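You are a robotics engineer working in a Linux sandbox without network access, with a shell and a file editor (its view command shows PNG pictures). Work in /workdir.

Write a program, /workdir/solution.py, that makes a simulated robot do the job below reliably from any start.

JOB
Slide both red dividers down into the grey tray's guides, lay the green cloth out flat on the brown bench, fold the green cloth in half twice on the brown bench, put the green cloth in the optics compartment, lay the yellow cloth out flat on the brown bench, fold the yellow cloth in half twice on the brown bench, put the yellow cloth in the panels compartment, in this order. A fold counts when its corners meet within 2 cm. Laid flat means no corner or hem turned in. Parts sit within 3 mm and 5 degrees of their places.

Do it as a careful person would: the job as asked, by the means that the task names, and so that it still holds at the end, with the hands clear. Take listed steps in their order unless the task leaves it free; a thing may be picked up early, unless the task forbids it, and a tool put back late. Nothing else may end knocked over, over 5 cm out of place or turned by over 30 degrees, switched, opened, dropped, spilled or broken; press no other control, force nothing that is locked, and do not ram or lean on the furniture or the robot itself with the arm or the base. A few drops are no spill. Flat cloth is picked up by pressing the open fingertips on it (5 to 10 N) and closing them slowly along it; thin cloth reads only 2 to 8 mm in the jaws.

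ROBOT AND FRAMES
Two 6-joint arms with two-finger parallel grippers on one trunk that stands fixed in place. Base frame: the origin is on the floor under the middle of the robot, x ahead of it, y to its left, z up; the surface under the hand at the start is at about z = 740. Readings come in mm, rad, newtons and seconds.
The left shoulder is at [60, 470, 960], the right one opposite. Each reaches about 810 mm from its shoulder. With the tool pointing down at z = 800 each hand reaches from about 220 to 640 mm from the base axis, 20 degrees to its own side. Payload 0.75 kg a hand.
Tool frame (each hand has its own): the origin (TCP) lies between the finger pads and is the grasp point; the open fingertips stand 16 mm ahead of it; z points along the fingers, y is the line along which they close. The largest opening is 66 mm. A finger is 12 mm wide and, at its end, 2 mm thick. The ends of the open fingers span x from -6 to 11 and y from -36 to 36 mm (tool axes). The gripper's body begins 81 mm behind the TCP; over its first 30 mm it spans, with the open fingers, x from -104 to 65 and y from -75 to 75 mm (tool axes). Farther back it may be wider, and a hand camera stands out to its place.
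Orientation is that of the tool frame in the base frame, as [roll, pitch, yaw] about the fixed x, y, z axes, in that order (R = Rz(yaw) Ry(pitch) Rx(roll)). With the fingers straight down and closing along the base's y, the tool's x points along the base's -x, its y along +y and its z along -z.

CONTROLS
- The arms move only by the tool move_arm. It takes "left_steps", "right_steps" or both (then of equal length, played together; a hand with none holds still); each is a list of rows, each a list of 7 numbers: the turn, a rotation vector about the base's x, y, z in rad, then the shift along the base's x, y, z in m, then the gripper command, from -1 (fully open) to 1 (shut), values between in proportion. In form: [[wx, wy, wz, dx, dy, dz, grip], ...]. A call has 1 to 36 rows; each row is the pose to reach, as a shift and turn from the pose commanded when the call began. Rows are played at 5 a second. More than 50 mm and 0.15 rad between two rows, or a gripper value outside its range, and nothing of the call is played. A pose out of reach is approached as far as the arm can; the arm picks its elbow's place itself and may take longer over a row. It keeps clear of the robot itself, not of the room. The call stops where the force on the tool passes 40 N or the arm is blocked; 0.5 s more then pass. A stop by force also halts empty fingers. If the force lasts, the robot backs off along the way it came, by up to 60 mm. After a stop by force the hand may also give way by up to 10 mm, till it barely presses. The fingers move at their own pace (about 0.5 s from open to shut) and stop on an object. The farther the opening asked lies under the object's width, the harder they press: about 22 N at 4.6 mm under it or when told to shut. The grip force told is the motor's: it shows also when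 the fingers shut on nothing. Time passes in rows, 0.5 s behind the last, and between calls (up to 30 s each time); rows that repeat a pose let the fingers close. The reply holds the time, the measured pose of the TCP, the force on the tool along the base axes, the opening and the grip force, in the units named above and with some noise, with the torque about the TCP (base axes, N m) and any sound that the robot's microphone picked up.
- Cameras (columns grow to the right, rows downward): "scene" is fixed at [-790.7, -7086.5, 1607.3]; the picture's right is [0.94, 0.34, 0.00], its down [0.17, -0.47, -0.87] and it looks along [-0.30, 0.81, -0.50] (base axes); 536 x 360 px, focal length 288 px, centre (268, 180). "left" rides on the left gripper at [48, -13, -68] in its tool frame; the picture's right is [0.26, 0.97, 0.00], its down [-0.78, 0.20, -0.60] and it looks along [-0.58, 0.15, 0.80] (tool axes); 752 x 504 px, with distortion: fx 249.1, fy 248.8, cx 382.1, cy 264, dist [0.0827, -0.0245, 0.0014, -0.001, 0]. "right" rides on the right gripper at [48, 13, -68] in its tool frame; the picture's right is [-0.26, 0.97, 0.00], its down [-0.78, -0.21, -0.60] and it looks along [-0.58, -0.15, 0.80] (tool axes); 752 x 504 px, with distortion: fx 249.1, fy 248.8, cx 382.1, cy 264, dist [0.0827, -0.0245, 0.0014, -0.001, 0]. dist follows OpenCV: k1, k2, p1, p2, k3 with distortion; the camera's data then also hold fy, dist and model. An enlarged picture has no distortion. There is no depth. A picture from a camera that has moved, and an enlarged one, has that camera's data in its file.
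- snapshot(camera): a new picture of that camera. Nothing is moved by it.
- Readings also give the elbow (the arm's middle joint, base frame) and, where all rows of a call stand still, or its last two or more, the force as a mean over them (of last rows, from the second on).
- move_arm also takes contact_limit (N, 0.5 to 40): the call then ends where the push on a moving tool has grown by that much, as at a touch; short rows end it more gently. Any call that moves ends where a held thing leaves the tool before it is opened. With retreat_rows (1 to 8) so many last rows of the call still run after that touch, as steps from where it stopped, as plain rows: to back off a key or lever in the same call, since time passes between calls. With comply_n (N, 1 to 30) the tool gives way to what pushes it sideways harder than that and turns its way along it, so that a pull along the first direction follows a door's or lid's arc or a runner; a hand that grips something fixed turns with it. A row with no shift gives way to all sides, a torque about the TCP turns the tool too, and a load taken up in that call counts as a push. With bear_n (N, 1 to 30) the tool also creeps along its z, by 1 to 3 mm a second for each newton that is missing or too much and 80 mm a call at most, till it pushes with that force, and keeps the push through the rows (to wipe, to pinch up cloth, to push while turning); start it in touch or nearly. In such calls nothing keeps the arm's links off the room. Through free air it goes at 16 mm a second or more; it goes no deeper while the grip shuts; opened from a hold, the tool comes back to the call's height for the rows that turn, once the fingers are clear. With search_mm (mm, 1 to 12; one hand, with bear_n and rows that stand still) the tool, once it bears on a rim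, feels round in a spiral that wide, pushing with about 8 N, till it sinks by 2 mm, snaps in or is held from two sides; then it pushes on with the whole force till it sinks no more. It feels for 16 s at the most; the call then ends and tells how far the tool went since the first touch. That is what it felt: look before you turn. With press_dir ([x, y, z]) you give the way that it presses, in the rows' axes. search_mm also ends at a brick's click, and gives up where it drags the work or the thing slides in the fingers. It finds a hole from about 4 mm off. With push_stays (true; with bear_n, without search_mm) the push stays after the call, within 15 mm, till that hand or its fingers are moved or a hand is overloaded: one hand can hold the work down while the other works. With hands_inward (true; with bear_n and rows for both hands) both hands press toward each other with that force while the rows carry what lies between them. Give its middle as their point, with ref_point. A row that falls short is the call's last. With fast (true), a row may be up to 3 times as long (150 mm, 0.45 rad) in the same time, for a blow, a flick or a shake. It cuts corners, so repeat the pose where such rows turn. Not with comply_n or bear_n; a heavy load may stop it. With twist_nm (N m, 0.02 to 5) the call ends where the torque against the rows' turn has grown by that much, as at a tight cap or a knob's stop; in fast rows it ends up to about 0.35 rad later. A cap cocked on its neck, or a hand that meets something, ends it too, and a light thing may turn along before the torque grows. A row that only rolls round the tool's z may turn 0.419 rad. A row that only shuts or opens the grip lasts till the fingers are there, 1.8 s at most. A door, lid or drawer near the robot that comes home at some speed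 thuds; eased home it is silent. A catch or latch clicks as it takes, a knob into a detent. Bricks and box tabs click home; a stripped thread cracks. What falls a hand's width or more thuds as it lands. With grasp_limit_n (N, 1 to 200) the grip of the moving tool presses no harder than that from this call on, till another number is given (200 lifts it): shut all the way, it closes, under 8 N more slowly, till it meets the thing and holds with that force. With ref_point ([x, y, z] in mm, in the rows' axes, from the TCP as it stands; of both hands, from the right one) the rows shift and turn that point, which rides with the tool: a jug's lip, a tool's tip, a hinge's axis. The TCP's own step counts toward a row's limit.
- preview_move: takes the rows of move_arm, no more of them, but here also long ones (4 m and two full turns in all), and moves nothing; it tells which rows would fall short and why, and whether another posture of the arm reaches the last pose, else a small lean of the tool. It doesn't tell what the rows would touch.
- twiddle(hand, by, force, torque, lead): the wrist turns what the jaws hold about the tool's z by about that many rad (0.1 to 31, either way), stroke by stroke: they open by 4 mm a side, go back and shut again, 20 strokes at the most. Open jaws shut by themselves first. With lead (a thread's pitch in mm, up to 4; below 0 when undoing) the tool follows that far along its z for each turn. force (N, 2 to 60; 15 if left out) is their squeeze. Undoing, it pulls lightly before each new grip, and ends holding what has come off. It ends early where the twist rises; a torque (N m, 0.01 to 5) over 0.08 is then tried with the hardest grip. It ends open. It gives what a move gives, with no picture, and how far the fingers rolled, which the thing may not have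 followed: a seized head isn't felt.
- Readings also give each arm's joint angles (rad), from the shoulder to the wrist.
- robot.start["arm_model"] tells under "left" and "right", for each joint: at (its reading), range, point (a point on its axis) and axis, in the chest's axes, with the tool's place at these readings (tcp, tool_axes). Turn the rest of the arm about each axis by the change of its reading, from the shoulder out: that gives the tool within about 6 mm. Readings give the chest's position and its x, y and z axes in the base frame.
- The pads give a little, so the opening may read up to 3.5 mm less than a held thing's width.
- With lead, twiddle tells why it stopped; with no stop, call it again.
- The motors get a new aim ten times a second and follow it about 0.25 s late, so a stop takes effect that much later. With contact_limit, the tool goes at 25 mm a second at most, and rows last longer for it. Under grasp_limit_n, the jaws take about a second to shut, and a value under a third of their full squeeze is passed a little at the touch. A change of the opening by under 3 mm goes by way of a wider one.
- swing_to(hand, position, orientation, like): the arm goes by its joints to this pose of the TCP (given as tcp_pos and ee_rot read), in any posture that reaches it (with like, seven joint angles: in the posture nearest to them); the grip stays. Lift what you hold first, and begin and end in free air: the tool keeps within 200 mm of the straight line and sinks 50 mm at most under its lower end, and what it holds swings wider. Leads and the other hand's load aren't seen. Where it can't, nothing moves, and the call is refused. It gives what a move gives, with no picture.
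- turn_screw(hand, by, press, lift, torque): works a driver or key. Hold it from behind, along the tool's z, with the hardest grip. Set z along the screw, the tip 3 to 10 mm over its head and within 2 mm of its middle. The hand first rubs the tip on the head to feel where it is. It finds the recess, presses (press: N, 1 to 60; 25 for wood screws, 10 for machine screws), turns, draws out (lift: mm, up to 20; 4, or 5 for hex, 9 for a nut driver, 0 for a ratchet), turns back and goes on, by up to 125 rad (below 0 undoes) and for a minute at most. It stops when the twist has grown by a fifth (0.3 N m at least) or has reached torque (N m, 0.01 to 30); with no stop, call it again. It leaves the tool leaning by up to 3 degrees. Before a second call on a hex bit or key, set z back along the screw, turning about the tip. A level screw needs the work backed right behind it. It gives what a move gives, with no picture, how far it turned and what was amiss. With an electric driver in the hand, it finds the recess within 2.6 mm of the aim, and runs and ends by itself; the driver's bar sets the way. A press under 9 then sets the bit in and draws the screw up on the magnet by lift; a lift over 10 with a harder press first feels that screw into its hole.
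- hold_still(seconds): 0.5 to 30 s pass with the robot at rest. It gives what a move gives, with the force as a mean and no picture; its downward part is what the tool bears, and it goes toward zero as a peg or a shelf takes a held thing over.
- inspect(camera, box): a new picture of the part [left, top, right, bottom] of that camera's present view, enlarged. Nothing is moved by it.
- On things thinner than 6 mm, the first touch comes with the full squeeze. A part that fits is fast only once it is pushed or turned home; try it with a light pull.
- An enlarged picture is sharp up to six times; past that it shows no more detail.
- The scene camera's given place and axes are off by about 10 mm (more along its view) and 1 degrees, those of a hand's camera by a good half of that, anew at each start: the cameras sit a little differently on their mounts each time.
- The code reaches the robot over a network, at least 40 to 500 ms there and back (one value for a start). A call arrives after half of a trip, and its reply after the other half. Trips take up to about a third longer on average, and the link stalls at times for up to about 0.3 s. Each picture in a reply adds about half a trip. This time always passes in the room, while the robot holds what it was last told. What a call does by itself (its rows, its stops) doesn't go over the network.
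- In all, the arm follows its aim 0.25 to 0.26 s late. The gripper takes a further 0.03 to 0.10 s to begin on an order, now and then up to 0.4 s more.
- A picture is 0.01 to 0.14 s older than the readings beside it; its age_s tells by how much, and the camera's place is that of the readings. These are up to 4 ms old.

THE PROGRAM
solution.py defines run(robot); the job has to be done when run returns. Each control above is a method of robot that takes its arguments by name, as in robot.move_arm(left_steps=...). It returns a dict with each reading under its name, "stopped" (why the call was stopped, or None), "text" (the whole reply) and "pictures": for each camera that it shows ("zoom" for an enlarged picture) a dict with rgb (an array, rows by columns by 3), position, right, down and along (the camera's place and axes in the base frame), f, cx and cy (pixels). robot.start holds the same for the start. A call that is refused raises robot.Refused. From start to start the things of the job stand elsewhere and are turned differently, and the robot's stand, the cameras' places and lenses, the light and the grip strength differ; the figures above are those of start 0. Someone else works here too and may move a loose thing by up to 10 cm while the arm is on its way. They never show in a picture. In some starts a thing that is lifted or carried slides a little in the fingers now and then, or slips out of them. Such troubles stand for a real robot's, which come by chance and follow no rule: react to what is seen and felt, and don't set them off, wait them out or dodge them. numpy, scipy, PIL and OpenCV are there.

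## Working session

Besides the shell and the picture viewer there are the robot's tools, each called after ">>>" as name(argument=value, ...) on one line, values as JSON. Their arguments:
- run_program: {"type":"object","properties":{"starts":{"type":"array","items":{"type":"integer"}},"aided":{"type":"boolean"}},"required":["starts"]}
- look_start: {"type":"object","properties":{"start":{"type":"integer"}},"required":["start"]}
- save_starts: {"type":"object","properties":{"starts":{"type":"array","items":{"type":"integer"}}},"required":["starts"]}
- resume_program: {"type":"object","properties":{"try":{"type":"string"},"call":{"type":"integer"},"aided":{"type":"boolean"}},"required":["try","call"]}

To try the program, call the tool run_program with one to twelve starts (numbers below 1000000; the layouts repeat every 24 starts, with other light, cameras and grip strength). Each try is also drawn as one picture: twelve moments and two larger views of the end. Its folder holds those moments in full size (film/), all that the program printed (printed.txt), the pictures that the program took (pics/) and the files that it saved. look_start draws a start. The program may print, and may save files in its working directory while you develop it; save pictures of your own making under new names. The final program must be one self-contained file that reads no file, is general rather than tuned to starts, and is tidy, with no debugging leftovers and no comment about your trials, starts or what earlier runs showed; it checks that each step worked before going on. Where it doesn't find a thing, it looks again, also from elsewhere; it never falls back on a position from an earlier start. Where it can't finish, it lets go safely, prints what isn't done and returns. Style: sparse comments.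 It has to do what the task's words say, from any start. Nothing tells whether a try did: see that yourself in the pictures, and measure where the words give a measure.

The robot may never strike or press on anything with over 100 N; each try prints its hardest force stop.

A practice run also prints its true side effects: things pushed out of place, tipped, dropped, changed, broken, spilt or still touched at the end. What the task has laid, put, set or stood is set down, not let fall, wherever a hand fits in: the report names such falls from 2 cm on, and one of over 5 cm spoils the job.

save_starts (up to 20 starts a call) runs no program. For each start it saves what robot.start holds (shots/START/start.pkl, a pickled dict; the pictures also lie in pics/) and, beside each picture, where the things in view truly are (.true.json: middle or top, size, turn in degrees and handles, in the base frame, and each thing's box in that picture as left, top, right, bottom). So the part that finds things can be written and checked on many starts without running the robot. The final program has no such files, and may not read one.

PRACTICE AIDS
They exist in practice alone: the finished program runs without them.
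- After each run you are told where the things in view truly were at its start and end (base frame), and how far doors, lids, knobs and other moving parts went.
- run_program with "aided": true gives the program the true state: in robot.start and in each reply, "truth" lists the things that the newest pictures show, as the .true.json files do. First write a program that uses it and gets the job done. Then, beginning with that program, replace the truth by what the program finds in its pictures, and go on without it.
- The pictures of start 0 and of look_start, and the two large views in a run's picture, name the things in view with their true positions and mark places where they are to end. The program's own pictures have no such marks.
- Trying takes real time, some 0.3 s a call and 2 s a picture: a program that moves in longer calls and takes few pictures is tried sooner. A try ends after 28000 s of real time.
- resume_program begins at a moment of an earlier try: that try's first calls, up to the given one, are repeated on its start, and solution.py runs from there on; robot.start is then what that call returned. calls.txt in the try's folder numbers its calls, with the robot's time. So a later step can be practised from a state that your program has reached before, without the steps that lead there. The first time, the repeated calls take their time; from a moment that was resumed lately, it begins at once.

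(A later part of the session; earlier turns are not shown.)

```bash
cd /workdir; cat src/p9_cloth.py; cat src/p4_cell.py
```

```text
class Spreader:
    """Finds one cloth and brings it to lie flat in front of the robot."""

    def __init__(self, cell, colour, views):
        self.cell, self.colour, self.hands = cell, colour, Hands(cell)
        self.edge = cell.scene.bench.corners()[:, 0].min()
        self.random = np.random.default_rng(0)
        # Where the hands last let go, and how likely it was a corner that they held.
        self.marks, self.by_hem = [], False
        self.best, self.stale, self.missed, self.touches = 0.0, 0, 0, []
        self.locate(views)

    def locate(self, views):
        scene = self.cell.scene
        self.where = Sheet(views, self.colour, scene.tray, scene.bench.centre, reach=(400, 650), cell=4, height=10).centre

    def beside_tray(self, width):
        """The y nearest to the robot's middle at which something this wide lies clear of the tray."""
        return max(self.cell.scene.tray.corners()[:, 1].max() + 25 + width / 2, 0)

    @property
    def place(self):
        """The middle of the flat cloth."""
        return vec(max(self.edge + 13, 280) + CLOTH_SIDE / 2, self.beside_tray(CLOTH_SIDE))

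    def look(self, reach=230):
        """The cloth as both cameras see it from above."""
        cell = self.cell
        for attempt in range(4):
            cell.go({arm: (*cell.viewpoint(arm, raised(self.where)), MAX_OPENING) for arm in cell.arms}, rest=1)
            views = [cell.snap(arm, ring(self.where, reach) if reach < 400 else None) for arm in cell.arms]
            try:
                sheet = Sheet(views, self.colour, cell.scene.tray, self.where)
            except Failure:
                self.locate(cell.look_round())
            else:
                inside = norm(sheet.outline - self.where).max() < reach + 10
                self.where = sheet.centre
                if inside or sheet.sure.mean() > 0.97 or attempt > 1:
                    trace_sheet(self, sheet)  #dbg
                    return sheet
            reach = 400
        raise Failure(f"the {self.colour} cloth isn't in sight")

    def rated_tips(self, sheet):
        """The tips. What hung lowest is a corner, and now lies farthest from where the hands let go."""
        first = []
        if self.marks:
            offsets, span = sheet.outline - self.marks[0][0], self.marks[-1][0] - self.marks[0][0]
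            first = [np.argmax(np.abs(offsets @ across(span)) if span.any() else norm(offsets))]
        tips = sheet.tips(*first)
        for xy, trust in self.marks:
            tip = min(tips, key=lambda tip: norm(tip.xy - xy))
            if norm(tip.xy - xy) < 75:
                tip.trust, tip.held = max(0.8 * trust, 0.2) * np.interp(tip.angle, [1.8, 2.4], [1, 0.5]), True
        if first and not tips[0].held:
            tips[0].trust = np.interp(tips[0].angle, [1.9, 2.5], [1, 0.5])
        return tips[:7]

    def choose_pair(self, sheet, least, doubt):
        """Grips at the two tips that are most likely the ends of one hem, or None."""
        options, doubled = [], sheet.cover < 0.58
        for a, b in permutations(self.rated_tips(sheet), 2):
            length, stray = norm(b.xy - a.xy), sheet.waviness(a, b)
            # A square corner of a doubled cloth may be two corners.
            grips = [(top_grip if doubled and tip.angle > 1.25 and not tip.held else tip_grip)(tip) for tip in (a, b)]
            worth = a.trust * b.trust * np.interp(length, [140, 200, 245, 280, 310], [0.3, 0.7, 1, 1, 0.6])
            flaws = stray / 30 + abs(length - CLOTH_SIDE) / 40 + np.maximum(vec(a.angle, b.angle) - 1.75, 0).sum()
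            if a.held and b.held and doubled:
                worth *= 0.3
            elif flaws < 2 and doubled:
                worth += (2 - flaws) * max(a.trust, b.trust) / 2
            elif flaws < 2 and min(a.angle, b.angle) > 1.0:
                # An edge that didn't lay the cloth flat may be a fold.
                tried = a.held and b.held and self.by_hem and self.stale
                options.append(((worth + 2 - flaws) * (0.45 if tried else 1), hem_grips(sheet, a.index, b.index)))
            options.append((worth, grips))
        options = [(worth * np.exp(doubt * self.random.normal()), grips) for worth, grips in options
                   if worth > least and norm(grips[0].xy - grips[1].xy) > 135]
        for worth, grips in sorted(options, key=lambda option: -option[0])[:10]:
            choices = [dict(zip(self.cell.arms, order)) for order in (grips, grips[::-1])
                       if unit(order[0].xy - order[1].xy)[1] > -0.35]
            plans = [(plan[0], choice) for choice in choices for plan in [self.hands.plan(choice)] if plan]
            trace("pair" if plans else "no way", worth, [(g.xy.round().tolist(), g.opening, round(float(g.trust), 2)) for g in grips])  #dbg
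            if plans:
                return min(plans, key=lambda plan: plan[0])[1]
        return None

    def lay(self, grips, sheet, turn_over):
        """Lifts the cloth with both hands and lays it down; one held by a hem keeps its face, or is turned over."""
        cell, hands = self.cell, self.hands
        left, right = (grips[arm] for arm in cell.arms)
        by_hem = left.scoops
        outward = vec(-1 if by_hem and (left.jaw @ across(left.xy - right.xy) > 0) != turn_over else 1, 0)
        hands.take(grips, sheet if by_hem else None)
        trace_cloth(self, "took")  #dbg
        self.marks = []
        yaws = hands.lift_pair(raised((LIFTED_X, self.place[1]), 300))
        hands.check_hold(grips)
        if by_hem:
            yaws = {arm: -arm.side * np.pi / 2 for arm in yaws}
        hands.stretch(CLOTH_SIDE - 2 * CORNER_INSET if by_hem else 1.35 * CLOTH_SIDE)
        hands.check_hold(grips)
        span = norm(cell.left.tip - cell.right.tip)
        y = self.beside_tray(span + (2 * CORNER_INSET if by_hem else 70))
        x = self.place[0] + outward[0] * (CLOTH_SIDE / 2 - HEM_DEPTH + 2) if by_hem \
            else max(self.edge, 255) + np.interp(span, [160, 220], [215, 245])
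        if outward[0] > 0:
            hands.drape(y, self.edge, x, yaws)
        else:
            hands.fling(y, x, yaws)
        trace_cloth(self, f"laid {outward[0]}")  #dbg
        self.marks = [(arm.tip[:2], grips[arm].trust) for arm in cell.arms]
        self.where, self.by_hem = (cell.left.tip + cell.right.tip)[:2] / 2 - 105 * outward, by_hem
        hands.release(cell.arms, outward, 12)

    def lift_by_tip(self, sheet, arms, missed=0):
        """Takes a tip with one hand, or a heap by its middle, and lifts the cloth clear of the bench."""
        tray = self.cell.scene.tray
        tips = sorted(self.rated_tips(sheet), key=lambda tip: -tip.trust * norm(tip.xy - sheet.centre) * self.random.uniform(1, 1.3))
        grips = [(top_grip if missed % 2 or tip.angle > 1.3 else tip_grip)(tip) for tip in tips]
        spots = [sheet.centre] + [(sheet.centre + tip.xy) / 2 for tip in tips]
        if tray.clearance(sheet.centre) < 30:
            spots = sorted(sheet.points[::7], key=lambda xy: norm(compartments(tray) - xy).min())[:1] + spots
        heap = [Grip(xy, vec(0, 1), 60, 0.3) for xy in spots]
        for arm, grip in product(arms, heap + grips if missed > 1 or tray.clearance(sheet.centre) < 0 else grips + heap):
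            in_tray = tray.clearance(grip.xy) < 0
            if (not in_tray or norm(compartments(tray) - grip.xy).min() < 40) and self.hands.plan({arm: grip}):
                break
        else:
            raise Failure(f"the {self.colour} cloth is out of reach")
        self.hands.take({arm: grip}, floor=in_tray * (TRAY_FLOOR - BENCH_Z))
        self.marks = []
        inward = arm.shoulder[:2] + direction(arm.bearing(arm.tip)) * np.clip(norm((arm.tip - arm.shoulder)[:2]), 330, 560)
        inward[0] = max(inward[0], self.edge + 90)
        self.cell.move({arm: [self.hands.held_pose(arm, raised(arm.tip, 170), *yaw_and_lean(arm.pose[1])),
                              self.hands.held_pose(arm, raised(inward, 365), arm.bearing(arm.tip))]}, step=30)
        self.hands.check_hold([arm])
        return arm, grip.trust

    def draw_out(self, arm, trust=0.3):
        """Lays the cloth that hangs from this hand out in a line that both hands reach."""
        cell, hands, way = self.cell, self.hands, vec(0, arm.side)
        start = vec(self.place[0] - 5, self.beside_tray(200) - 85 if arm is cell.left else 100)
        top, room = raised(start, 365), np.inf if arm is cell.left else start[1] - cell.scene.tray.corners()[:, 1].max() - 50
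        cell.move({arm: [hands.held_pose(arm, raised(arm.tip, 365), arm.bearing(arm.tip)), hands.held_pose(arm, top, arm.bearing(top))],
                   cell.other(arm): [(*cell.viewpoint(cell.other(arm), raised(start, 110), height=300, back=350), MAX_OPENING)]},
                  step=30, rest=3)
        hands.check_hold([arm])
        length = np.clip(hang_length(cell.snap(cell.other(arm)), self.colour, arm.tip), 170, 360)
        trace("hang", length, true_cloth(self.colour) and I(arm.tip[2] - true_cloth(self.colour)[0][:, 2]))  #dbg
        path = [(0, min(length + 15, 365)), (25, length - 20), (0.6 * length, 0.42 * length), (length, 30), (length + 25, 8)]
        cell.move({arm: [hands.held_pose(arm, raised(start + way * min(far, room), height), arm.bearing(start), -0.4 * way * far / length)
                         for far, height in path]}, step=22, rest=1)
        self.marks = [(arm.tip[:2], trust)]
        self.where = arm.tip[:2] - way * min(length, room) / 2
        hands.release([arm], way, 12)

    def make_room(self, other_cloth):
        """Moves this cloth out of the way of the work on the other one."""
        cell, arm = self.cell, self.cell.left
        zones = [Box(raised((self.place[0] + 100, self.beside_tray(400))), np.eye(3), [265, 195, 1]),
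                 Box(raised(self.place + [-50, 140]), np.eye(3), [120, 200, 1])]
        for attempt in range(5):
            sheet = self.look()
            if min(zone.clearance(sheet.outline).min() for zone in zones) > 10 - 15 * attempt:
                return
            grid = Plan(cell.scene.bench.centre, (350, 600), 15).xy.reshape(-1, 2)
            grid = grid[np.abs(norm(grid - arm.shoulder[:2]) - 490) < 130]
            room = np.min([zone.clearance(grid) for zone in zones]
                          + [norm(grid - other_cloth) - 90, -cell.scene.bench.clearance(grid)], 0)
            goal = grid[np.argmax(np.minimum(room, 150) - 0.05 * norm(grid - self.place))]
            trace("park", goal, room.max())  #dbg
            try:
                self.lift_by_tip(sheet, [arm], attempt)
                cell.move({arm: [self.hands.held_pose(arm, raised(goal, height), arm.bearing(goal))
                                 for height in (365, 365, 365, 200, 20)]}, step=22, rest=1)
                self.where = goal
            except Failure as failure:
                trace_failure(failure)  #dbg
            self.put_down()

    def lies_square(self, sheet):
        return sheet.cover > 0.94 and np.abs(sheet.measures()[1] - CLOTH_SIDE).max() < 13.5 \
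            and norm(sheet.centre - self.place) < 28

    def touch_due(self, sheet):
        """What a cloth that lies square still needs before it is folded, or None."""
        corners, _, gaps = sheet.measures()
        skew = np.ptp(norm(corners[:2] - corners[2:]))
        for touch, flaw, limits in ((self.square_up, skew, (7, 11)), (self.smooth_corners, gaps.max(), (7.5, 11))):
            done = self.touches.count(touch)
            if done < len(limits) and flaw > limits[done]:
                return touch
        return None

    def lies_flat(self, sheet):
        return self.lies_square(sheet) and not self.touch_due(sheet) and sheet.measures()[2].max() < 11

    def smooth_corners(self, sheet):
        """Strokes out the corners that are turned in."""
        corners, _, gaps = sheet.measures()
        for pair in ((0, 3), (1, 2)):
            self.hands.smooth({arm: (corners[i], unit(corners[i] - sheet.centre)) for arm, i in zip(self.cell.arms, pair)
                               if gaps[i] > 6.5}, min(2.2 * gaps[list(pair)].max() + 16, 62))

    def square_up(self, sheet):
        """Draws the shorter diagonal out to the length of the other one."""
        corners = quadrangle(sheet.outline)
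        diagonals = corners[:2] - corners[2:]
        short = norm(diagonals).argmin()
        way = unit(diagonals[short])
        self.hands.draw_apart({arm: Grip(corner - arm.side * 24 * way, way, 0, 0.5)
                               for arm, corner in zip(self.cell.arms, corners[short::2])}, np.ptp(norm(diagonals)) / 2 + 6)

    def spread(self, sheet):
        """One step toward lying flat."""
        cell = self.cell
        touch = not self.missed and self.lies_square(sheet) and self.touch_due(sheet)
        if touch:
            self.touches.append(touch)
            return touch(sheet)
        self.best, self.stale = (sheet.cover, 0) if sheet.cover > self.best + 0.03 else (self.best, self.stale + 1)
        # A corner that no stroke brings out is tucked under.
        turn_over, self.touches = self.smooth_corners in self.touches or self.stale % 3 == 2, []
        astray = cell.scene.bench.clearance(sheet.outline).max() > 15 or cell.scene.tray.clearance(sheet.centre) < 30
        grips = None
        if sheet.cover > 0.33 or self.marks:
            least = 0.12 if self.stale < np.interp(sheet.cover, [0.52, 0.7], [4, 10]) else 0.9
            grips = self.choose_pair(sheet, least, 0.07 * self.stale + 0.3 * self.missed)
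        if grips:
            return self.lay(grips, sheet, turn_over)
        arms = cell.arms if (sheet.centre[1] > -60) != (self.missed % 3 == 2) else cell.arms[::-1]
        self.draw_out(*self.lift_by_tip(sheet, arms, self.missed + astray))
        self.best = 0.0

    def put_down(self):
        """Lowers whatever the hands hold to the bench, and lets go."""
        cell, hands = self.cell, self.hands
        holding = [arm for arm in cell.arms if hands.holds(arm)]
        with suppress(Failure):
            if len(holding) == 1 and holding[0].tip[2] > BENCH_Z + 150:
                return self.draw_out(holding[0])
        if holding:
            middle = np.mean([arm.tip for arm in holding], 0)
            shift = vec(max(self.edge + 0.6 * (middle[2] - BENCH_Z) - middle[0], 0), 0, 0)
            self.where = (middle + shift)[:2]
            with suppress(Failure):
                cell.move({arm: [hands.held_pose(arm, tip, *yaw_and_lean(arm.pose[1])) for tip in
                                 (arm.tip + shift, raised(arm.tip + shift, 14 + 40 * (cell.scene.tray.clearance(arm.tip) < 25)))]
                           for arm in holding}, step=22)
        cell.let_go()
TRAVEL_HEIGHT = 110.0
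OVERVIEWS = (0, 4, 7, 8)


def survey_pose(arm, x, y, z, yaw, lean):
    tip = vec(x, y * arm.side, z)
    bearing = arm.bearing(tip)
    return tip, tool_rotation(bearing + arm.side * yaw, lean * direction(bearing))


def compartments(tray):
    """The middles of the two large compartments, the nearer one first."""
    return tray.centre[:2] + np.outer([-1, 1], tray.R[:2, 0]) * np.sign(tray.R[0, 0]) * COMPARTMENT_OFFSET


class Cell(Motion):
    """The robot at its bench: looking, and getting about safely."""

    def __init__(self, robot):
        super().__init__(robot)
        self.scene = None

    def snap(self, arm, around=None):
        """A picture of the arm's camera; given points, only the part that holds them, enlarged."""
        box = None
        if around is not None:
            blank = View(self.robot.start["pictures"][arm.name], arm)
            blank.told = arm.read_p + arm.read_R @ arm.told_mount[0], arm.read_R @ arm.told_mount[1]
            blank.place()
            pixels, size = blank.project(around), np.array(blank.rgb.shape[1::-1])
            zoom = np.clip((size / np.ptp(pixels, axis=0)).min(), 1, 5)
            corner = np.clip((pixels.min(0) + pixels.max(0) - size / zoom) / 2, 0, size - size / zoom)
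            box = [int(c) for c in np.r_[corner, corner + size / zoom]] if zoom > 1.3 else None
        reply = self.robot.inspect(camera=arm.name, box=box) if box else self.robot.snapshot(camera=arm.name)
        if not box:
            arm.follow(reply["pictures"][arm.name])
        view = View(reply["pictures"]["zoom" if box else arm.name], arm)
        trace_view(view, reply, "zoom" if box else "snap")  #dbg
        return view

    def survey(self):
        """Looks round from several postures and fits the scene and the arms' errors."""
        views = []
        for shift in (0.0, 0.3):
            for x, y, z, yaw, lean in SURVEY_POSES:
                self.move({arm: [survey_pose(arm, x, y, z, yaw - shift, lean)] for arm in self.arms}, rest=1)
                views += [self.snap(arm) for arm in self.arms]
            try:
                self.scene = Scene(self.arms, views)
            except Failure as failure:
                print(failure)
                continue
            if self.scene.misfit < 0.0015 and self.scene.support > 0.6:
                views = [view for i, view in enumerate(views[-2 * len(SURVEY_POSES):]) if i // 2 in OVERVIEWS]
                for view in views:
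                    view.place()
                return views
        raise Failure("the bench and the tray couldn't be measured")

    def rest_pose(self, arm):
        tip = vec(330, 330 * arm.side, BENCH_Z + 240)
        return tip, tool_rotation(arm.bearing(tip))

    def park(self, arm):
        if norm(arm.tip - self.rest_pose(arm)[0]) > 30:
            self.go({arm: self.rest_pose(arm)})

    def route(self, arm, tip, R, *opening, height=TRAVEL_HEIGHT):
        """Waypoints that rise to a safe height, cross, and come down to the pose."""
        here, now = arm.pose
        path, level = [], BENCH_Z + height
        if norm(tip[:2] - here[:2]) > 40 or norm(rotvec(R @ now.T)) > 0.5:
            if here[2] < level - 10:
                path.append((raised(here, height), now))
            if tip[2] < level - 10:
                path.append((raised(tip, height), R, *opening))
        return path + [(tip, R, *opening)]

    def travel(self, goals, height, **options):
        """Moves the hands together, or one after the other where their ways cross."""
        routes = {arm: self.route(arm, *goal, height=height) for arm, goal in goals.items()}
        plans = [routes] + [routes | {late: [late.pose] * len(routes[early]) + routes[late]}
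                            for early, late in permutations(routes, 2)]
        for plan in plans[:-1]:
            with suppress(Failure):
                return self.move(plan, **options)
        return self.move(plans[-1], **options)

    def go(self, goals, height=TRAVEL_HEIGHT, **options):
        if not self.travel(goals, height, **options):
            trace("go stopped")  #dbg
            self.move({arm: [(arm.tip + [25 * (stand_gap(*arm.pose) < 20), 0, 30], arm.pose[1])] for arm in goals})
            if not self.travel(goals, height + 30, **options):
                raise Failure("an arm is blocked on its way")

    def viewpoint(self, arm, target, height=430.0, back=230.0):
        """A pose with the camera this high and about this far back, the target clear of the fingers."""
        sight = unit(vec(-0.27, 0.11 * arm.side, 0.96))
        for extra in range(0, 500, 20):
            way = direction(arm.bearing(target))
            eye = raised(target[:2] - way * (back + extra), height)
            pitch = np.arctan2(back + extra, eye[2] - target[2]) - np.arctan2(-sight[0], sight[2])
            R = tool_rotation(heading(way), pitch * way) @ rot(vec(np.arcsin(sight[1]), 0, 0))
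            tip = eye + R @ (TIP - arm.mount[0])
            if arm.ease(tip, R) > 0.3:
                return tip, R
            if norm(eye[:2] - arm.shoulder[:2]) < 330:
                break
        return self.rest_pose(arm)

    def let_go(self):
        """Opens both hands where they are and draws them up and back."""
        for arm in self.arms:
            if arm.opening < 25:
                self.set_opening({arm: 28}, rows=2)
        self.go({arm: (*self.rest_pose(arm), MAX_OPENING) for arm in self.arms})

    def look_round(self):
        """Pictures of the whole working part of the bench."""
        views = []
        for x, y, z, yaw, lean in (SURVEY_POSES[i] for i in OVERVIEWS):
            self.go({arm: survey_pose(arm, x, y, z, yaw, lean) + (MAX_OPENING,) for arm in self.arms}, rest=1)
            views += [self.snap(arm) for arm in self.arms]
        self.scene.track_tray(views, self.scene.sketch_tray(views))
        return views

    def look_into_tray(self):
        """Two pictures from over the tray's middle, facing either way across it."""
        arm, views = self.right, []
        for _ in range(3):
            for way in sorted((1, -1), key=lambda way: way * (arm.pose[1][:, 0] @ self.scene.tray.R[:, 1])):
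                facing = way * self.scene.tray.R[:2, 1]
                tip = raised(self.scene.tray.centre[:2] - 50 * facing - 13 * across(facing), 150)
                R = arm.reaching(tip, heading(facing), lean=-0.15 * facing)
                if R is None:
                    raise Failure("the tray is out of reach")
                self.go({arm: (tip, R, MAX_OPENING)}, rest=1)
                views.append(self.snap(arm))
            if self.scene.track_tray(views[-2:]) < 15:
                break
        return views[-2:]

    def look_at_compartment(self, middle):
        arm = self.right
        self.go({arm: (*self.viewpoint(arm, raised(middle), height=300, back=60), MAX_OPENING)}, rest=1)
        return self.snap(arm, ring(middle, 130))
```

```bash
cd /workdir; cat src/p0_base.py src/p1_arm.py
```

```text
"""Sets two dividers into a tray, then spreads, folds and stows two cloths.

Lengths are in mm and angles in rad. The arms' readings are corrected by a model that is
fitted, at each start, to the edges of the bench, the tray and the fingers in the pictures.
"""
from contextlib import suppress
from itertools import permutations, product

import cv2
import numpy as np
from scipy.ndimage import gaussian_filter1d, map_coordinates
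from scipy.spatial.transform import Rotation

BENCH_Z = 740.0
TRAY_HALF = np.array([201.0, 94.0, 17.0])
TRAY_FLOOR = BENCH_Z + 4
SLOT_OFFSET = 20.7
COMPARTMENT_OFFSET = 112.0
COMPARTMENT_HALF = np.array([85.0, 90.0])
DIVIDER_HALF = np.array([89.5, 6.0, 22.0])
MAX_OPENING = 66.0
UP = np.array([0.0, 0.0, 1.0])
TOOL_DOWN = np.diag([-1.0, 1.0, -1.0])


class Failure(Exception):
    """A step that could not be completed."""


def vec(*values):
    return np.array(values, float)


def norm(v):
    return np.linalg.norm(v, axis=-1)


def unit(v):
    return v / np.maximum(norm(v), 1e-12)[..., None]


def wrap(angle, period=2 * np.pi):
    return (angle + period / 2) % period - period / 2


def heading(v):
    return np.arctan2(v[..., 1], v[..., 0])


def direction(angle):
    return np.stack([np.cos(angle), np.sin(angle)], -1)


def across(v):
    return np.stack([-v[..., 1], v[..., 0]], -1)


def raised(xy, height=0.0):
    """The point at this height above the bench."""
    xy = np.asarray(xy, float)[..., :2]
    return np.concatenate([xy, np.full(xy.shape[:-1] + (1,), BENCH_Z + height)], -1)


def ring(xy, radius):
    return raised(xy[:2] + radius * direction(np.arange(8) * np.pi / 4))


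def rot(w):
    return Rotation.from_rotvec(w).as_matrix()


def rot_z(angle):
    return rot(UP * angle)


def rotvec(R):
    return Rotation.from_matrix(R).as_rotvec()


def apply(R, v):
    return (R @ v[..., None])[..., 0]


def orthonormal(R):
    u, _, v = np.linalg.svd(R)
    return u @ v


def tool_rotation(yaw, lean=(0.0, 0.0)):
    """Fingers down and the camera facing yaw, then the fingertips swung by the vector lean."""
    return rot(vec(lean[1], -lean[0], 0)) @ rot_z(yaw) @ TOOL_DOWN


def yaw_and_lean(R):
    lean = unit(R[:2, 2]) * np.arccos(np.clip(-R[2, 2], -1, 1))
    return heading(-(rot(vec(-lean[1], lean[0], 0)) @ R)[:, 0]), lean


CORNER_SIGNS = np.array([[x, y, z] for x in (-1, 1) for y in (-1, 1) for z in (-1, 1)], float)


class Box:
    def __init__(self, centre, R, half):
        self.centre, self.R, self.half = np.array(centre, float), R, np.array(half, float)

    def corners(self):
        return self.centre + (CORNER_SIGNS * self.half) @ self.R.T

    def local(self, points):
        return (points - self.centre) @ self.R

    def moved(self, shift, turn=(0.0, 0.0, 0.0)):
        return Box(self.centre + shift, rot(np.array(turn, float)) @ self.R, self.half)

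    def clearance(self, xy):
        """Distance in the plan from the box's footprint, negative inside."""
        axes = unit(self.R[:2, 0])
        axes = np.stack([axes, across(axes)], 1)
        half = np.abs((self.corners() - self.centre)[:, :2] @ axes).max(0)
        d = np.abs((np.asarray(xy)[..., :2] - self.centre[:2]) @ axes) - half
        return norm(np.maximum(d, 0)) + np.minimum(d.max(-1), 0)

    def outline(self, eye):
        """Corner index pairs of the silhouette, ordered so that their planes face outward."""
        seen, corners, pairs = self.local(eye), self.corners(), []
        for i, signs in enumerate(CORNER_SIGNS):
            for axis in range(3):
                faces = np.delete(signs * seen > self.half, axis)
                if signs[axis] < 0 and faces[0] != faces[1]:
                    j = i + (4 >> axis)
                    inward = np.cross(corners[i] - eye, corners[j] - eye) @ (self.centre - eye) > 0
                    pairs.append((j, i) if inward else (i, j))
        return np.array(pairs, int).reshape(-1, 2)


def robust_fit(residuals, x, spread, scale, prior=0.0, weight=1.0, steps=3):
    """Gauss-Newton with a Cauchy loss of width scale and a Gaussian prior of this spread."""
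    x, spread = np.array(x, float), np.array(spread, float)
    for _ in range(steps):
        r = residuals(x)
        J = np.stack([(residuals(x + d) - r) / 1e-4 for d in np.diag(spread * 1e-4)], 1)
        w = weight / (scale ** 2 + r ** 2)
        H = J.T @ (J * w[:, None]) + np.eye(len(x))
        x -= spread * np.linalg.solve(H, J.T @ (w * r) + (x - prior) / spread)
    return x
JOINTS = [0, 1, 3, 4, 5, 6]
TIP = vec(3, 0, 16)
# Joint offsets, sag of four joints, shift and tilt of the shoulder, shift and turn of the camera.
ERROR_SPREAD = np.r_[0.03, 0.03, 0.03, 0.07, 0.05, 0.09, [0.006] * 4, 15, 10, 10, 0.015, 0.015,
                     1.0, 1.0, 1.5, [0.007] * 3]

# How far a joint trails its command by friction, sinks under the arm's weight, and gives to 1 N mm.
DEAD_BAND = vec(4.3, 10, 7, 1, 2, 4) / 1000
SAG = vec(0, 7, 5.5, 0, 3, 0) / 1000
GIVE = 4e-6

# Spheres round a hand, from its fingertips: centre and radius.
HAND_SPHERES = np.array([[0, 0, -15, 25], [0, 25, -60, 33], [0, -25, -60, 33], [0, 50, -108, 30], [0, -50, -108, 30],
                         [-75, 0, -112, 35], [-85, 0, -150, 35], [42, 0, -92, 28], [0, 0, -115, 50], [0, 0, -170, 45],
                         [0, 0, -216, 45]], float)
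# The robot keeps its hands ahead of its stand, up to this height.
STAND_FRONT, STAND_TOP = 168.0, 900.0


class Arm:
    """One arm's kinematics. Poses are those of the point between the fingertips' ends."""

    def __init__(self, name, start):
        model, chest = start["arm_model"][name], np.array(start["chest position"])
        self.name = name
        self.side = 1 if name == "left" else -1
        self.at = np.array(model["at"])[JOINTS]
        self.limits = np.array(model["range"])[JOINTS]
        self.axes = unit(np.array(model["axis"])[JOINTS])
        self.points = np.array(model["point"])[JOINTS] + chest
        self.tcp = np.array(model["tcp"]) + chest
        self.shoulder = self.points[1]
        upper = self.points[2] - self.shoulder
        self.links = norm(np.diff([self.shoulder, self.points[2], self.points[4], self.tcp], axis=0))
        self.crank = np.arctan2(norm(upper[:2]), upper[2]) - self.at[1]
        self.errors = np.zeros(len(ERROR_SPREAD))
        self.read(start)
        self.lead, self.aimed = np.zeros(6), self.fine_q
        camera = start["pictures"][name]
        self.told_mount = (self.read_R.T @ (camera["position"] - self.read_p), self.read_R.T @ camera_axes(camera))
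        self.mount = self.told_mount
        self.opening, self.push = MAX_OPENING, 0.0

    def read(self, reply):
        self.q = np.array(reply[self.name + "_joint angles"])[JOINTS]
        self.read_p = np.array(reply[self.name + "_tcp_pos"], float)
        self.read_R = Rotation.from_euler("xyz", reply[self.name + "_ee_rot"]).as_matrix()
        self.fine_q = self.joints(self.read_p, self.read_R)[0]
        self.width = reply[self.name + "_width"]
        self.force = np.array(reply[self.name + "_wrist_force"], float)

    def follow(self, picture):
        """Brings the pose up to date from the camera's place in a new picture."""
        self.read_R = camera_axes(picture) @ self.told_mount[1].T
        self.read_p = picture["position"] - self.read_R @ self.told_mount[0]
        self.fine_q = self.joints(self.read_p, self.read_R)[0]

    def posture(self, q):
        """Joint axes, points on them, and the weight's torque about each."""
        R, t, axes, points = np.eye(3), np.zeros(3), [], []
        for axis, point, turn in zip(self.axes, self.points, rot(self.axes * (q - self.at)[:, None])):
            axes.append(R @ axis)
            points.append(R @ point + t)
            t, R = t + R @ (point - turn @ point), R @ turn
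        axes, points = np.array(axes), np.array(points)
        masses = (points[[1, 2, 4]] + [points[2], points[4], R @ self.tcp + t]) / 2
        levers = np.array([(masses[first:] - points[j]).sum(0) for j, first in enumerate([0, 0, 1, 1, 2, 2])])
        return axes, points, (np.cross(levers, -UP) * axes).sum(1) / [300, 300, 300, 100, 100, 100]

    def true_camera(self, posture, p, R, errors):
        """The camera's true pose from its told one; takes stacks of poses as well."""
        axes, points, torque = posture
        offsets = errors[:6] + torque * np.r_[0, errors[6:10], 0]
        p, R = p + R @ errors[15:18], R @ rot(errors[18:21])
        for j in range(5, -1, -1):
            turn = rot(axes[..., j, :] * offsets[..., j, None])
            p, R = points[..., j, :] + apply(turn, p - points[..., j, :]), turn @ R
        tilt = rot(np.r_[errors[13:15], 0])
        return self.shoulder + apply(tilt, p - self.shoulder) + errors[10:13], tilt @ R

    def true_pose(self, q, p, R):
        p, R = self.true_camera(self.posture(q), p + R @ self.told_mount[0], R @ self.told_mount[1], self.errors)
        R = R @ self.mount[1].T
        return p + R @ (TIP - self.mount[0]), R

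    @property
    def pose(self):
        return self.true_pose(self.q, self.read_p, self.read_R)

    @property
    def tip(self):
        return self.pose[0]

    def joints(self, tcp, R):
        """Joint angles for a pose as read, and the reach left over."""
        upper, fore, hand = self.links
        w = tcp - hand * R[:, 2] - self.shoulder
        spare = upper + fore - norm(w)
        d = np.clip(norm(w), 50, upper + fore - 1e-3)
        line, swing = np.arctan2(norm(w[:2]), w[2]), heading(w)
        lift = line - np.arccos((upper ** 2 + d ** 2 - fore ** 2) / (2 * upper * d)) - self.crank
        slope = line + np.arccos((fore ** 2 + d ** 2 - upper ** 2) / (2 * fore * d))
        along = np.r_[np.sin(slope) * direction(swing), np.cos(slope)]
        level = np.r_[across(direction(swing)), 0]
        hinge = unit(np.cross(along, R[:, 2]))
        roll = np.arctan2(np.cross(level, hinge) @ along, level @ hinge)
        spin = np.arctan2(np.cross(hinge, R[:, 1]) @ R[:, 2], hinge @ R[:, 1])
        pitch = np.arccos(np.clip(along @ R[:, 2], -1, 1))
        return vec(swing, lift, slope - lift, roll, pitch, spin) * [-self.side, 1, 1, -self.side, 1, -self.side], spare

    def reading_for(self, tip, R, rounds=2):
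        """The pose to read when the fingertips truly are at this one."""
        read_p, read_R = tip - R @ TIP, R
        for _ in range(rounds):
            true_p, true_R = self.true_pose(self.joints(read_p, read_R)[0], read_p, read_R)
            turn = R @ true_R.T
            read_p, read_R = tip + turn @ (read_p - true_p), turn @ read_R
        return read_p, read_R

    def commands(self, rows):
        """The present command, then those under which the soft joints follow these poses and push down."""
        self.lead = np.clip(self.lead + self.aimed - self.fine_q, -DEAD_BAND, DEAD_BAND)
        self.aimed, aims = self.fine_q, []
        for p, R, _, push in [(self.read_p, self.read_R, self.opening, self.push)] + rows:
            q = self.joints(p, R)[0]
            self.lead = np.clip(self.lead + 6 * (q - self.aimed), -DEAD_BAND, DEAD_BAND)
            self.aimed = q
            axes, points, torque = self.posture(q)
            levers = np.cross(axes, p + R @ TIP - points)[:, 2]
            turns = axes * (self.lead - SAG * torque - GIVE * push * levers)[:, None]
            aims.append((p + np.cross(turns, p - points).sum(0), rot(turns.sum(0)) @ R))
        return aims

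    def arrived(self, origin, stopped):
        """A joint that has moved far trails by its dead band, wherever it came to rest."""
        slid = np.clip(np.abs(self.fine_q - origin) / (5 * DEAD_BAND), 0, 1)
        self.aimed = self.aimed + slid * (self.fine_q - self.aimed)
        if stopped:
            self.lead, self.aimed, self.push = np.zeros(6), self.fine_q, 0.0

    def ease(self, tip, R, exact=False):
        """How well a pose can be taken: below 0 it can't, from 1 on with room to spare."""
        q, spare = self.joints(*(self.reading_for(tip, R, 1) if exact else (tip - R @ TIP, R)))
        room = np.minimum(q - self.limits[:, 0], self.limits[:, 1] - q).min()
        return min((spare - (6 if exact else 14)) / 20, (room - 0.15) / 0.3, (q[4] - 0.25) / 0.3,
                   (1.5 - abs(q[3])) / 0.5, stand_gap(tip, R) / 20)

    def within_reach(self, p, R):
        q, spare = self.joints(p, R)
        return spare > -2 and (q > self.limits[:, 0]).all() and (q < self.limits[:, 1]).all()

    def spheres(self, tip, R):
        """Spheres round the hand and the forearm."""
        elbow, wrist = self.posture(self.joints(tip - R @ TIP, R)[0])[1][[2, 4]]
        return np.vstack([hand_spheres(tip, R), np.c_[np.linspace(wrist, elbow, 6)[1:], np.full(5, 45)]])

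    def bearing(self, point):
        return heading(point[:2] - self.shoulder[:2])

    def reaching(self, tip, yaw, max_lean=0.65, wanted=0.6, lean=(0.0, 0.0), outward=None):
        """The orientation nearest to the one asked in which the point is reached, or None."""
        outward = direction(self.bearing(tip)) if outward is None else outward
        best, found = 0.0, None
        for extra in sorted(np.arange(-0.3, max_lean + 0.01, 0.05), key=abs):
            total = np.array(lean) + extra * outward
            if norm(total) <= max_lean + 0.01:
                R = tool_rotation(yaw, total)
                ease = self.ease(tip, R)
                if ease >= wanted:
                    return R
                if ease > best:
                    best, found = ease, R
        return found

    def between(self, start, end, share):
        """Poses on the way, turning so that the wrist doesn't pass its limit."""
        states = []
        for p, R in (start, end):
            yaw, lean = yaw_and_lean(R)
            bearing = self.bearing(p - R[:, 2] * self.links[2])
            states.append(np.r_[p, bearing + wrap(yaw - bearing), lean])
        return [(s[:3], tool_rotation(s[3], s[4:])) for s in states[0] + np.outer(share, states[1] - states[0])]


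def camera_axes(picture):
    return orthonormal(np.stack([picture["right"], picture["down"], picture["along"]], 1))


def grip_value(opening):
    return float(np.clip(1 - 2 * opening / MAX_OPENING, -1, 1))


def hand_spheres(tip, R):
    return np.c_[tip + HAND_SPHERES[:, :3] @ R.T, HAND_SPHERES[:, 3]]


def spheres_gap(a, b):
    return (norm(a[:, None, :3] - b[:, :3]) - a[:, 3, None] - b[:, 3]).min()


def hands_gap(pose, other):
    return spheres_gap(hand_spheres(*pose[:2]), hand_spheres(*other[:2]))


def stand_gap(tip, R):
    x, _, z, radius = hand_spheres(tip, R)[:-1].T
    return (np.maximum(x - STAND_FRONT, z - STAND_TOP) - radius).min()


class Motion:
    """Moves the hands, in true coordinates."""

    def __init__(self, robot):
        self.robot = robot
        self.left, self.right = self.arms = [Arm(name, robot.start) for name in ("left", "right")]
        self.stopped = None

    def other(self, arm):
        return self.left if arm is self.right else self.right

    def note(self, reply):
        self.stopped = reply["stopped"]
        for arm in self.arms:
            arm.read(reply)
        trace_reply(self, reply)  #dbg

    def play(self, tracks, **options):
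        """Plays, for each arm, rows of (position, orientation, opening, push) in its readings' terms.

        Cloth that shifts in the fingers can end a call as if it had left them; the rows then go on.
        """
        for _ in range(5):
            if self.send(tracks, **options) or "left the tool" not in self.stopped:
                break
            done = np.argmin(np.sum([[norm(row[0] - arm.read_p) + abs(row[2] - arm.width) for row in track]
                                     for arm, track in tracks.items()], 0))
            tracks = {arm: track[done:] for arm, track in tracks.items()}
        return not self.stopped

    def send(self, tracks, **options):
        origins = {arm: arm.fine_q for arm in tracks}
        aims = {arm: arm.commands(track) for arm, track in tracks.items()}
        for first in range(0, max(map(len, tracks.values())), 36):
            steps = {}
            for arm, track in tracks.items():
                (p0, R0), *poses = aims[arm][first:first + 37]
                openings = [row[2] for row in track[first:first + 36]]
                steps[arm.name + "_steps"] = [[*map(float, np.r_[rotvec(R @ R0.T), (p - p0) / 1000]), grip_value(w)]
                                              for (p, R), w in zip(poses, openings)]
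                arm.opening, arm.push = track[first:first + 36][-1][2:]
            trace_call(steps, options)  #dbg
            reply = self.robot.move_arm(**steps, **options)
            self.note(reply)
            if "out of reach" in reply["text"] and any(norm(arm.read_p - track[:first + 36][-1][0]) > 20
                                                       for arm, track in tracks.items()):
                self.stopped = self.stopped or "fell short"
            if self.stopped:
                break
        for arm in tracks:
            arm.arrived(origins[arm], self.stopped)
        return not self.stopped

    def move(self, paths, step=35.0, turn=0.125, rest=0, push=0.0, **options):
        """Takes each arm along its waypoints (tip, R) or (tip, R, opening), all in time; rests with a push."""
        legs = max(map(len, paths.values()))
        last = {arm: (*arm.pose, arm.opening) for arm in paths}
        tracks = {arm: [] for arm in paths}
        least_gap = min(8, hands_gap(self.left.pose, self.right.pose) - 2)
        for leg in range(legs):
            goals = {arm: (*path[min(leg, len(path) - 1)], last[arm][2])[:3] for arm, path in paths.items()}
            count = 1
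            while True:
                rows, need, ways = {}, 0.0, {arm: [arm.pose] * count for arm in self.arms}
                share = np.arange(1, count + 1) / count
                for arm, goal in goals.items():
                    ways[arm] = arm.between(last[arm][:2], goal[:2], share)
                    poses = [arm.reading_for(*pose) for pose in ways[arm]]
                    rows[arm] = [(*pose, last[arm][2] + s * (goal[2] - last[arm][2]), 0.0) for pose, s in zip(poses, share)]
                    chain = (tracks[arm][-1:] or [(arm.read_p, arm.read_R)]) + poses
                    for a, b in zip(chain, chain[1:]):
                        need = max(need, norm(b[0] - a[0]) / step, norm(rotvec(b[1] @ a[1].T)) / turn)
                if need <= 1.03:
                    break
                if count > 150:
                    raise Failure(f"no smooth way for the {' and '.join(arm.name for arm in paths)} arm")
                count = max(count + 1, min(int(count * need), 4 * count + 8))
            if min(map(hands_gap, *ways.values())) < least_gap:
                raise Failure("the hands would meet")
            for arm in paths:
                if not all(arm.within_reach(*row[:2]) for row in rows[arm][min(2, count - 1):]):
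                    raise Failure(f"the way is out of the {arm.name} arm's reach")
                tracks[arm] += rows[arm]
            last = goals
        return self.play({arm: track + [(*track[-1][:3], push)] * rest for arm, track in tracks.items()}, **options)

    def settle(self, goals, within=1.5, tries=3):
        """Corrects what the soft joints leave of the way to these poses; height counts less."""
        for _ in range(tries):
            off = {arm: [goal] for arm, goal in goals.items() if norm((goal[0] - arm.tip) * [1, 1, 0.5]) > within}
            if not off or not self.move(off, rest=1):
                break

    def set_opening(self, openings, rows=1, **options):
        return self.play({arm: [(arm.read_p, arm.read_R, w, arm.push) for w in np.linspace(arm.opening, goal, rows + 1)[1:]]
                          for arm, goal in openings.items()}, **options)

    def wait(self, seconds):
        self.note(self.robot.hold_still(seconds=seconds))
```

```bash
cd /workdir; cat dev/dbg.py dev/x37.py dev/x32.py dev/build.py dev/t27.py; cat dev/seg.sh dev/sum.sh
```

```text
import pickle as _pk, time as _tm, os as _os
np.set_printoptions(precision=2, suppress=True, linewidth=200)
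_LOG = {"t": 0.0, "n": 0, "t0": _tm.time(), "pics": 0, "out": None, "truth": None}
def trace(*a):
    if _LOG["out"] is None: _LOG["out"] = open(_os.environ.get("TRACE", "out.txt"), "a")
    print(f"[{_LOG['t']:.0f}s c{_LOG['n']} r{_tm.time()-_LOG['t0']:.0f}]", *[round(float(x), 2) if isinstance(x, (float, np.floating)) else x for x in a], file=_LOG["out"], flush=True)
def _rec(*a):
    with open("rec.pkl", "ab") as f: _pk.dump(a, f)
def trace_call(steps, options):
    _rec("call", steps, options)
def trace_reply(m, reply):
    _LOG["t"] = reply["time_s"]; _LOG["n"] += 1
    _rec("reply", {k: v for k, v in reply.items() if k != "pictures"})
    if reply["stopped"]: trace("STOP", reply["stopped"][:110])
    for line in reply["text"].splitlines():
        if "sound" in line or "heard" in line or "short" in line or "reach" in line: trace("TEXT", line[:200])
def trace_view(view, reply, tag):
    _LOG["n"] += 1; _LOG["pics"] += 1; _LOG["truth"] = reply.get("truth")
    view.id = _LOG["n"]
    _rec("view", _LOG["n"], tag, view.arm.name, dict(K=view.K, dist=view.dist, told=view.told, p=view.p, R=view.R, q=view.arm.q, width=view.width, mount=view.arm.mount), reply.get("truth"))
def truth(name):
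    return [t for t in _LOG["truth"] or [] if t["name"] == name]
def trace_image(name, im):
    cv2.imwrite(f"d_{_LOG['n']:04d}_{name}.png", im)
def trace_box(view, *boxes):
    im = view.rgb[..., ::-1].copy()
    for box, col in zip(boxes[::-1], [(0, 255, 0), (255, 200, 0)]):
        c = box.corners()
        for i, j in box.outline(view.p):
            px = view.project(np.linspace(c[i], c[j], 20)); cv2.polylines(im, [np.rint(px * 16).astype(np.int32)], False, col, 1, cv2.LINE_AA, 4)
    cv2.imwrite(f"d_{_LOG['n']:04d}_box.jpg", im)
def true_cloth(colour):
    t = truth(colour + ' cloth')
    return (np.array(t[0]['own_corners']) + _LOG.get('off', 0), t[0]['lies_open'], t[0]['top_z']) if t else None
def trace_truth(tag, colour):
    t = true_cloth(colour)
    trace(tag, *([(t[0] - [0, 0, 740]).round().astype(int).tolist(), t[1], t[2] - 740] if t else ['no truth']))
def trace_cloth(work, tag):
    if not _LOG.get('aided'): return
    c = work.cell
    arms = [a for a in c.arms if a.opening == 0] or c.arms
    c.snap(arms[0])
    trace_truth(tag + ' ' + ' '.join(f"{a.name[0]}{(a.tip - [0, 0, 740]).round().astype(int).tolist()}w{a.width}" for a in arms), work.colour)
def trace_sheet(work, sh):
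    ims = []
    for v in sh.views:
        px = v.project(raised(sh.plan.xy, 2)).astype(np.float32)
        ims.append(cv2.remap(v.rgb[..., ::-1], px[..., 0], px[..., 1], cv2.INTER_LINEAR))
    im = np.max(ims, 0).copy()
    cv2.polylines(im, [np.rint(sh.plan.cells(sh.outline)).astype(np.int32)], True, (255, 255, 255), 1)
    for t in sh.tips()[:7]: cv2.circle(im, tuple(int(x) for x in sh.plan.cells(t.xy)), int(2 + 8 * t.trust), (0, 0, 255), 1)
    t = true_cloth(work.colour)
    if t:
        for p in t[0]: cv2.drawMarker(im, tuple(int(x) for x in sh.plan.cells(p)), (255, 0, 0), cv2.MARKER_CROSS, 7, 1)
    cx, cy = np.clip(sh.plan.cells(sh.centre).astype(int), 150, im.shape[0] - 150)
    cv2.imwrite(f"d_{_LOG['n']:04d}_sheet.jpg", np.rot90(im[cy - 150:cy + 150, cx - 150:cx + 150][::-1], 1))
    try:
        q = quadrangle(sh.outline)
        trace(f"look {work.colour} area {sh.cover:.3f} sure {sh.sure.mean():.2f} sides", sh.measures()[1].round(), 'gaps', norm(sh.outline[:, None] - q).min(0).round(1), q.round().astype(int).tolist())
    except Exception as e: trace('look', sh.cover, repr(e))
    trace_truth('   truth', work.colour)
def trace_start(robot, c):
    b = [t for t in robot.start.get('truth', []) if t['name'] == 'brown bench']
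    _LOG['aided'] = 'truth' in robot.start
    if b: _LOG['off'] = np.r_[c.scene.bench.centre[:2] - b[0]['top'][:2], 0]
    _pk.dump(({a.name: (a.errors, a.mount, a.told_mount) for a in c.arms}, [(b.centre, b.R, b.half) for b in (c.scene.bench, c.scene.tray)], _LOG.get('off')), open('state.pkl', 'wb'))
class _Proxy:
    def __init__(s, robot, start): s.r, s.start = robot, start
    def __getattr__(s, k): return getattr(s.r, k)
def resumed(robot, base):
    st = int(base.split('start')[-1])
    c = Cell(_Proxy(robot, _pk.load(open(f'/workdir/shots/{st}/start.pkl', 'rb'))))
    arms, boxes, _LOG['off'] = _pk.load(open(f'/workdir/runs/{base}/state.pkl', 'rb'))
    _LOG['aided'] = True
    if _LOG['off'] is None: _LOG['off'] = 0
    for a in c.arms:
        a.errors, a.mount, a.told_mount = arms[a.name]; a.read(robot.start); a.aimed = a.fine_q
        a.opening = 0 if a.width < 14 else a.width
    c.scene = Scene.__new__(Scene); c.scene.bench, c.scene.tray = [Box(*b) for b in boxes]
    _pk.dump((arms, boxes, _LOG['off']), open('state.pkl', 'wb'))
    return c
def next_job():
    L = open('/workdir/dev/queue.txt').read().splitlines()
    open('/workdir/dev/queue.txt', 'w').write('\n'.join(L[1:]))
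    return L[0]
def result(*a):
    print(_os.path.basename(_os.getcwd()), *a, file=open('/workdir/dev/results.txt', 'a'), flush=True)

def I(a): return np.rint(a).astype(int).tolist()
def spread_of(colour):
    t = true_cloth(colour)
    if t is None: return 'no truth'
    p = t[0]; d = norm(p[:, None] - p)
    return f"max {d.max():.0f} pairs {np.sort(d[np.triu_indices(4, 1)])[:2].round()} open {t[1]} top {t[2] - 740}"

def trace_failure(f):
    import traceback
    trace("FAIL", f, '<', ' '.join(f"{x.name}" for x in traceback.extract_tb(f.__traceback__)[1:]))
def lay_variant(work, way, far, near): return way

def trace_miss(h, grips):
    for a in grips:
        if not h.holds(a): trace_image('miss', h.cell.snap(a).rgb[..., ::-1])
def work_on(c, colour, where):
    w = ClothWork.__new__(ClothWork)
    w.cell, w.colour, w.hands, w.edge, w.where, w.marks = c, colour, Hands(c), c.scene.bench.corners()[:, 0].min(), vec(*where), []
    w.by_hem = False; w.random = np.random.default_rng(0); w.best, w.stale, w.missed, w.touches = 0.0, 0, 0, []
    return w
def watch(c, arm, target, height=260, back=330):
    pose=c.viewpoint(arm, raised(target, 20), height=height, back=back); old=c.rest_pose
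    c.rest_pose=lambda a: pose if a is arm else old(a)
    def shot(tag, where=target, r=110):
        pts=np.vstack([raised(np.array(where)[:2]+r*direction(np.arange(8)*np.pi/4),z) for z in (0,50)])
        trace_image('w'+tag, c.snap(arm, pts).rgb[..., ::-1])
    return shot

def trace_watch(work, tag, r=130):
    if not _LOG.get('watch'): return
    c = work.cell; arm = c.left if c.left.opening else c.right; p = c.other(arm).tip
    pose = c.viewpoint(arm, p - 50 * UP, height=260, back=330)
    c.go({arm: pose}, rest=1)
    trace_image('w' + tag, c.snap(arm, np.vstack([raised(p[:2] + r * direction(np.arange(8) * np.pi / 4), z) for z in (0, p[2] - 740)])).rgb[..., ::-1])

def pairs_of(colour):
    t = true_cloth(colour)
    if t is None: return 'no truth'
    p = t[0]; o = np.argsort(-p[:, 1]); a, b = (p[sorted(k, key=lambda i: p[i, 2])] for k in (o[:2], o[2:]))
    return f"L{I(a[1] - a[0])} R{I(b[1] - b[0])}"

SQ = dict(inset=24, extra=6)
def flat_of(colour):
    t = true_cloth(colour)
    if t is None: return 'no truth'
    p = t[0]; return f"dt {norm(p[0] - p[2]) - norm(p[1] - p[3]):.0f} z {I(p[:, 2] - 740)} open {t[1]} top {t[2] - 740}"

def trace_close(work, sheet):
    c = work.cell; k = quadrangle(sheet.outline)[1]
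    trace_image('close', c.snap(c.left, ring(k + [20, -20], 60)).rgb[..., ::-1])

def trace_both(work, tag):
    if not _LOG.get('aided') or not SQ.get('pics', 1): return
    for a in work.cell.arms: trace_image(tag + a.name[0], work.cell.snap(a).rgb[..., ::-1])
def run(robot):
    global P
    job = next_job(); P = dict(where=(415, 0), colour='green', do='q12s', comp=0); P.update(eval('dict(' + job + ')')); SQ.update(P.get('sq', {}))
    trace(job, _tm.strftime('%T'))
    c = resumed(robot, P['base']); w = work_on(c, P['colour'], P['where']); out = []
    sheet = w.look(230 if '1' in P['do'] or 'q' in P['do'] else 190)
    try:
        for d in P['do']:
            if d == 'q':
                out += [flat_of(w.colour)]; w.square_up(sheet); sheet = w.look(); out += ['Q', flat_of(w.colour)]
            if d == '1':
                w.first_fold(sheet); sheet = w.look(190); out += ['F1', is_folded(sheet, 1), pairs_of(w.colour)]
            if d == '2':
                w.second_fold(sheet); sheet = w.look(140); trace_close(w, sheet); out += ['F2', is_folded(sheet, 2), spread_of(w.colour)]
            if d == 's':
                w.stow(sheet, P['comp']); out += ['stow', w.lies_stowed(P['comp']), spread_of(w.colour)]
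            if d == 'r':
                w.run(P['comp']); out += ['run', spread_of(w.colour)]
    except Failure as f: trace_failure(f); out += [f]
    trace('RES', *out, _tm.strftime('%T')); result(job, '|', *out)
MOST_STEPS = 26
import sys,glob,re
def build(final=False,extra=None,upto=None):
    parts=sorted(glob.glob('/workdir/src/p*.py'))
    txt=[open(p).read().rstrip()+'\n' for p in parts]
    if final:
        s='\n\n'.join(txt)
        return ''.join(l for l in s.splitlines(True) if not l.rstrip().endswith('#dbg'))
    s='\n\n'.join(txt)+'\n\n'+open('/workdir/dev/dbg.py').read()
    for e in extra or []: s+='\n\n'+open(e).read()
    if extra: s+='\n\n_run=run\ndef run(robot):\n    import traceback\n    try: _run(robot)\n    except Exception as e: trace("CRASH",traceback.format_exc()); print("CRASH",repr(e)[:100])\n'
    return s
if __name__=='__main__':
    a=sys.argv[1:]
    s=build('--final' in a,[x for x in a if not x.startswith('--')])
    compile(s,'solution.py','exec'); open('/workdir/solution.py','w').write(s); print('built',len(s.splitlines()),'lines')
import sol,pickle,numpy as np,sys,cv2,rec
from sol import *
data=pickle.load(open('folds.pkl','rb'))
def mk(v):
    w=View.__new__(View); w.rgb=cv2.imread(v[0])[...,::-1].copy(); w.K,w.dist,w.p,w.R=v[1:]; w.known_masks=None; w.fingers=lambda m: np.zeros(w.rgb.shape[:2],bool); return w
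seen=set(); rows=[]
for d in data:
    key=tuple((d['t']//4).ravel())
    if key in seen or int(d['run'][:3])<64 or abs(d['cover']*2**d['kind']-1.02)>.08: continue
    seen.add(key); sh=Sheet.__new__(Sheet); sh.outline,sh.colour,sh.views=d['outline'],d['colour'],[mk(v) for v in d['views']]
    t=d['t']; o=np.argsort(-t[:,1])
    for k in ((1,2) if d['kind']==1 else (1,)):
        p=t if d['kind']==2 else t[o[:2] if k==1 else o[2:]]; p=p[np.argsort(p[:,2])]
        out=[]
        for sol.THR,sol.RAD in ((.02,4),(.03,4),(.045,4),(.03,6)):
            r=sh.recess(k)[2]; out.append(f"{str(I(r)):10s}{norm(r):3.0f}")
        rows.append((d['kind'],norm(p[:,None]-p).max(),f"{d['run']:12s}{d['n']:4d} {k} {str(I(p[-1]-p[0])):14s} "+' | '.join(out)))
for r in sorted(rows):
    if r[0]==2 or r[1]>8 or max(int(x.split()[-1]) for x in r[2].split('|'))>9: print(r[0],f"{r[1]:3.0f}",r[2].replace(', ',','))
print(len(rows))
#!/bin/bash
# seg.sh RUN from to [width]
awk -v a=$2 -v b=$3 '{ if (match($0,/ c[0-9]+ /)) n=substr($0,RSTART+2,RLENGTH-3)+0; if (n>=a && n<=b) print }' /workdir/runs/$1/out.txt | sed -e 's/np.float64(\([^)]*\))/\1/g' -e 's/^\[[0-9]*s \(c[0-9]*\) r[0-9]*\]/\1/' -e 's/, /,/g' | cut -c1-${4:-190}
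#!/bin/bash
cd /workdir; for r in runs/$1_*; do echo "== $r $(grep -c 'look green' $r/out.txt) $(grep -c 'look yellow' $r/out.txt) $(tail -n 1 $r/out.txt | cut -d']' -f1)"; grep -E "${2:-RES|FAIL|CRASH|Error|Failure}" $r/out.txt | sed -e 's/np.float64(\([^)]*\))/\1/g' -e 's/ r[0-9]*\]/]/' -e 's/, /,/g' | cut -c1-${3:-150}; done
```

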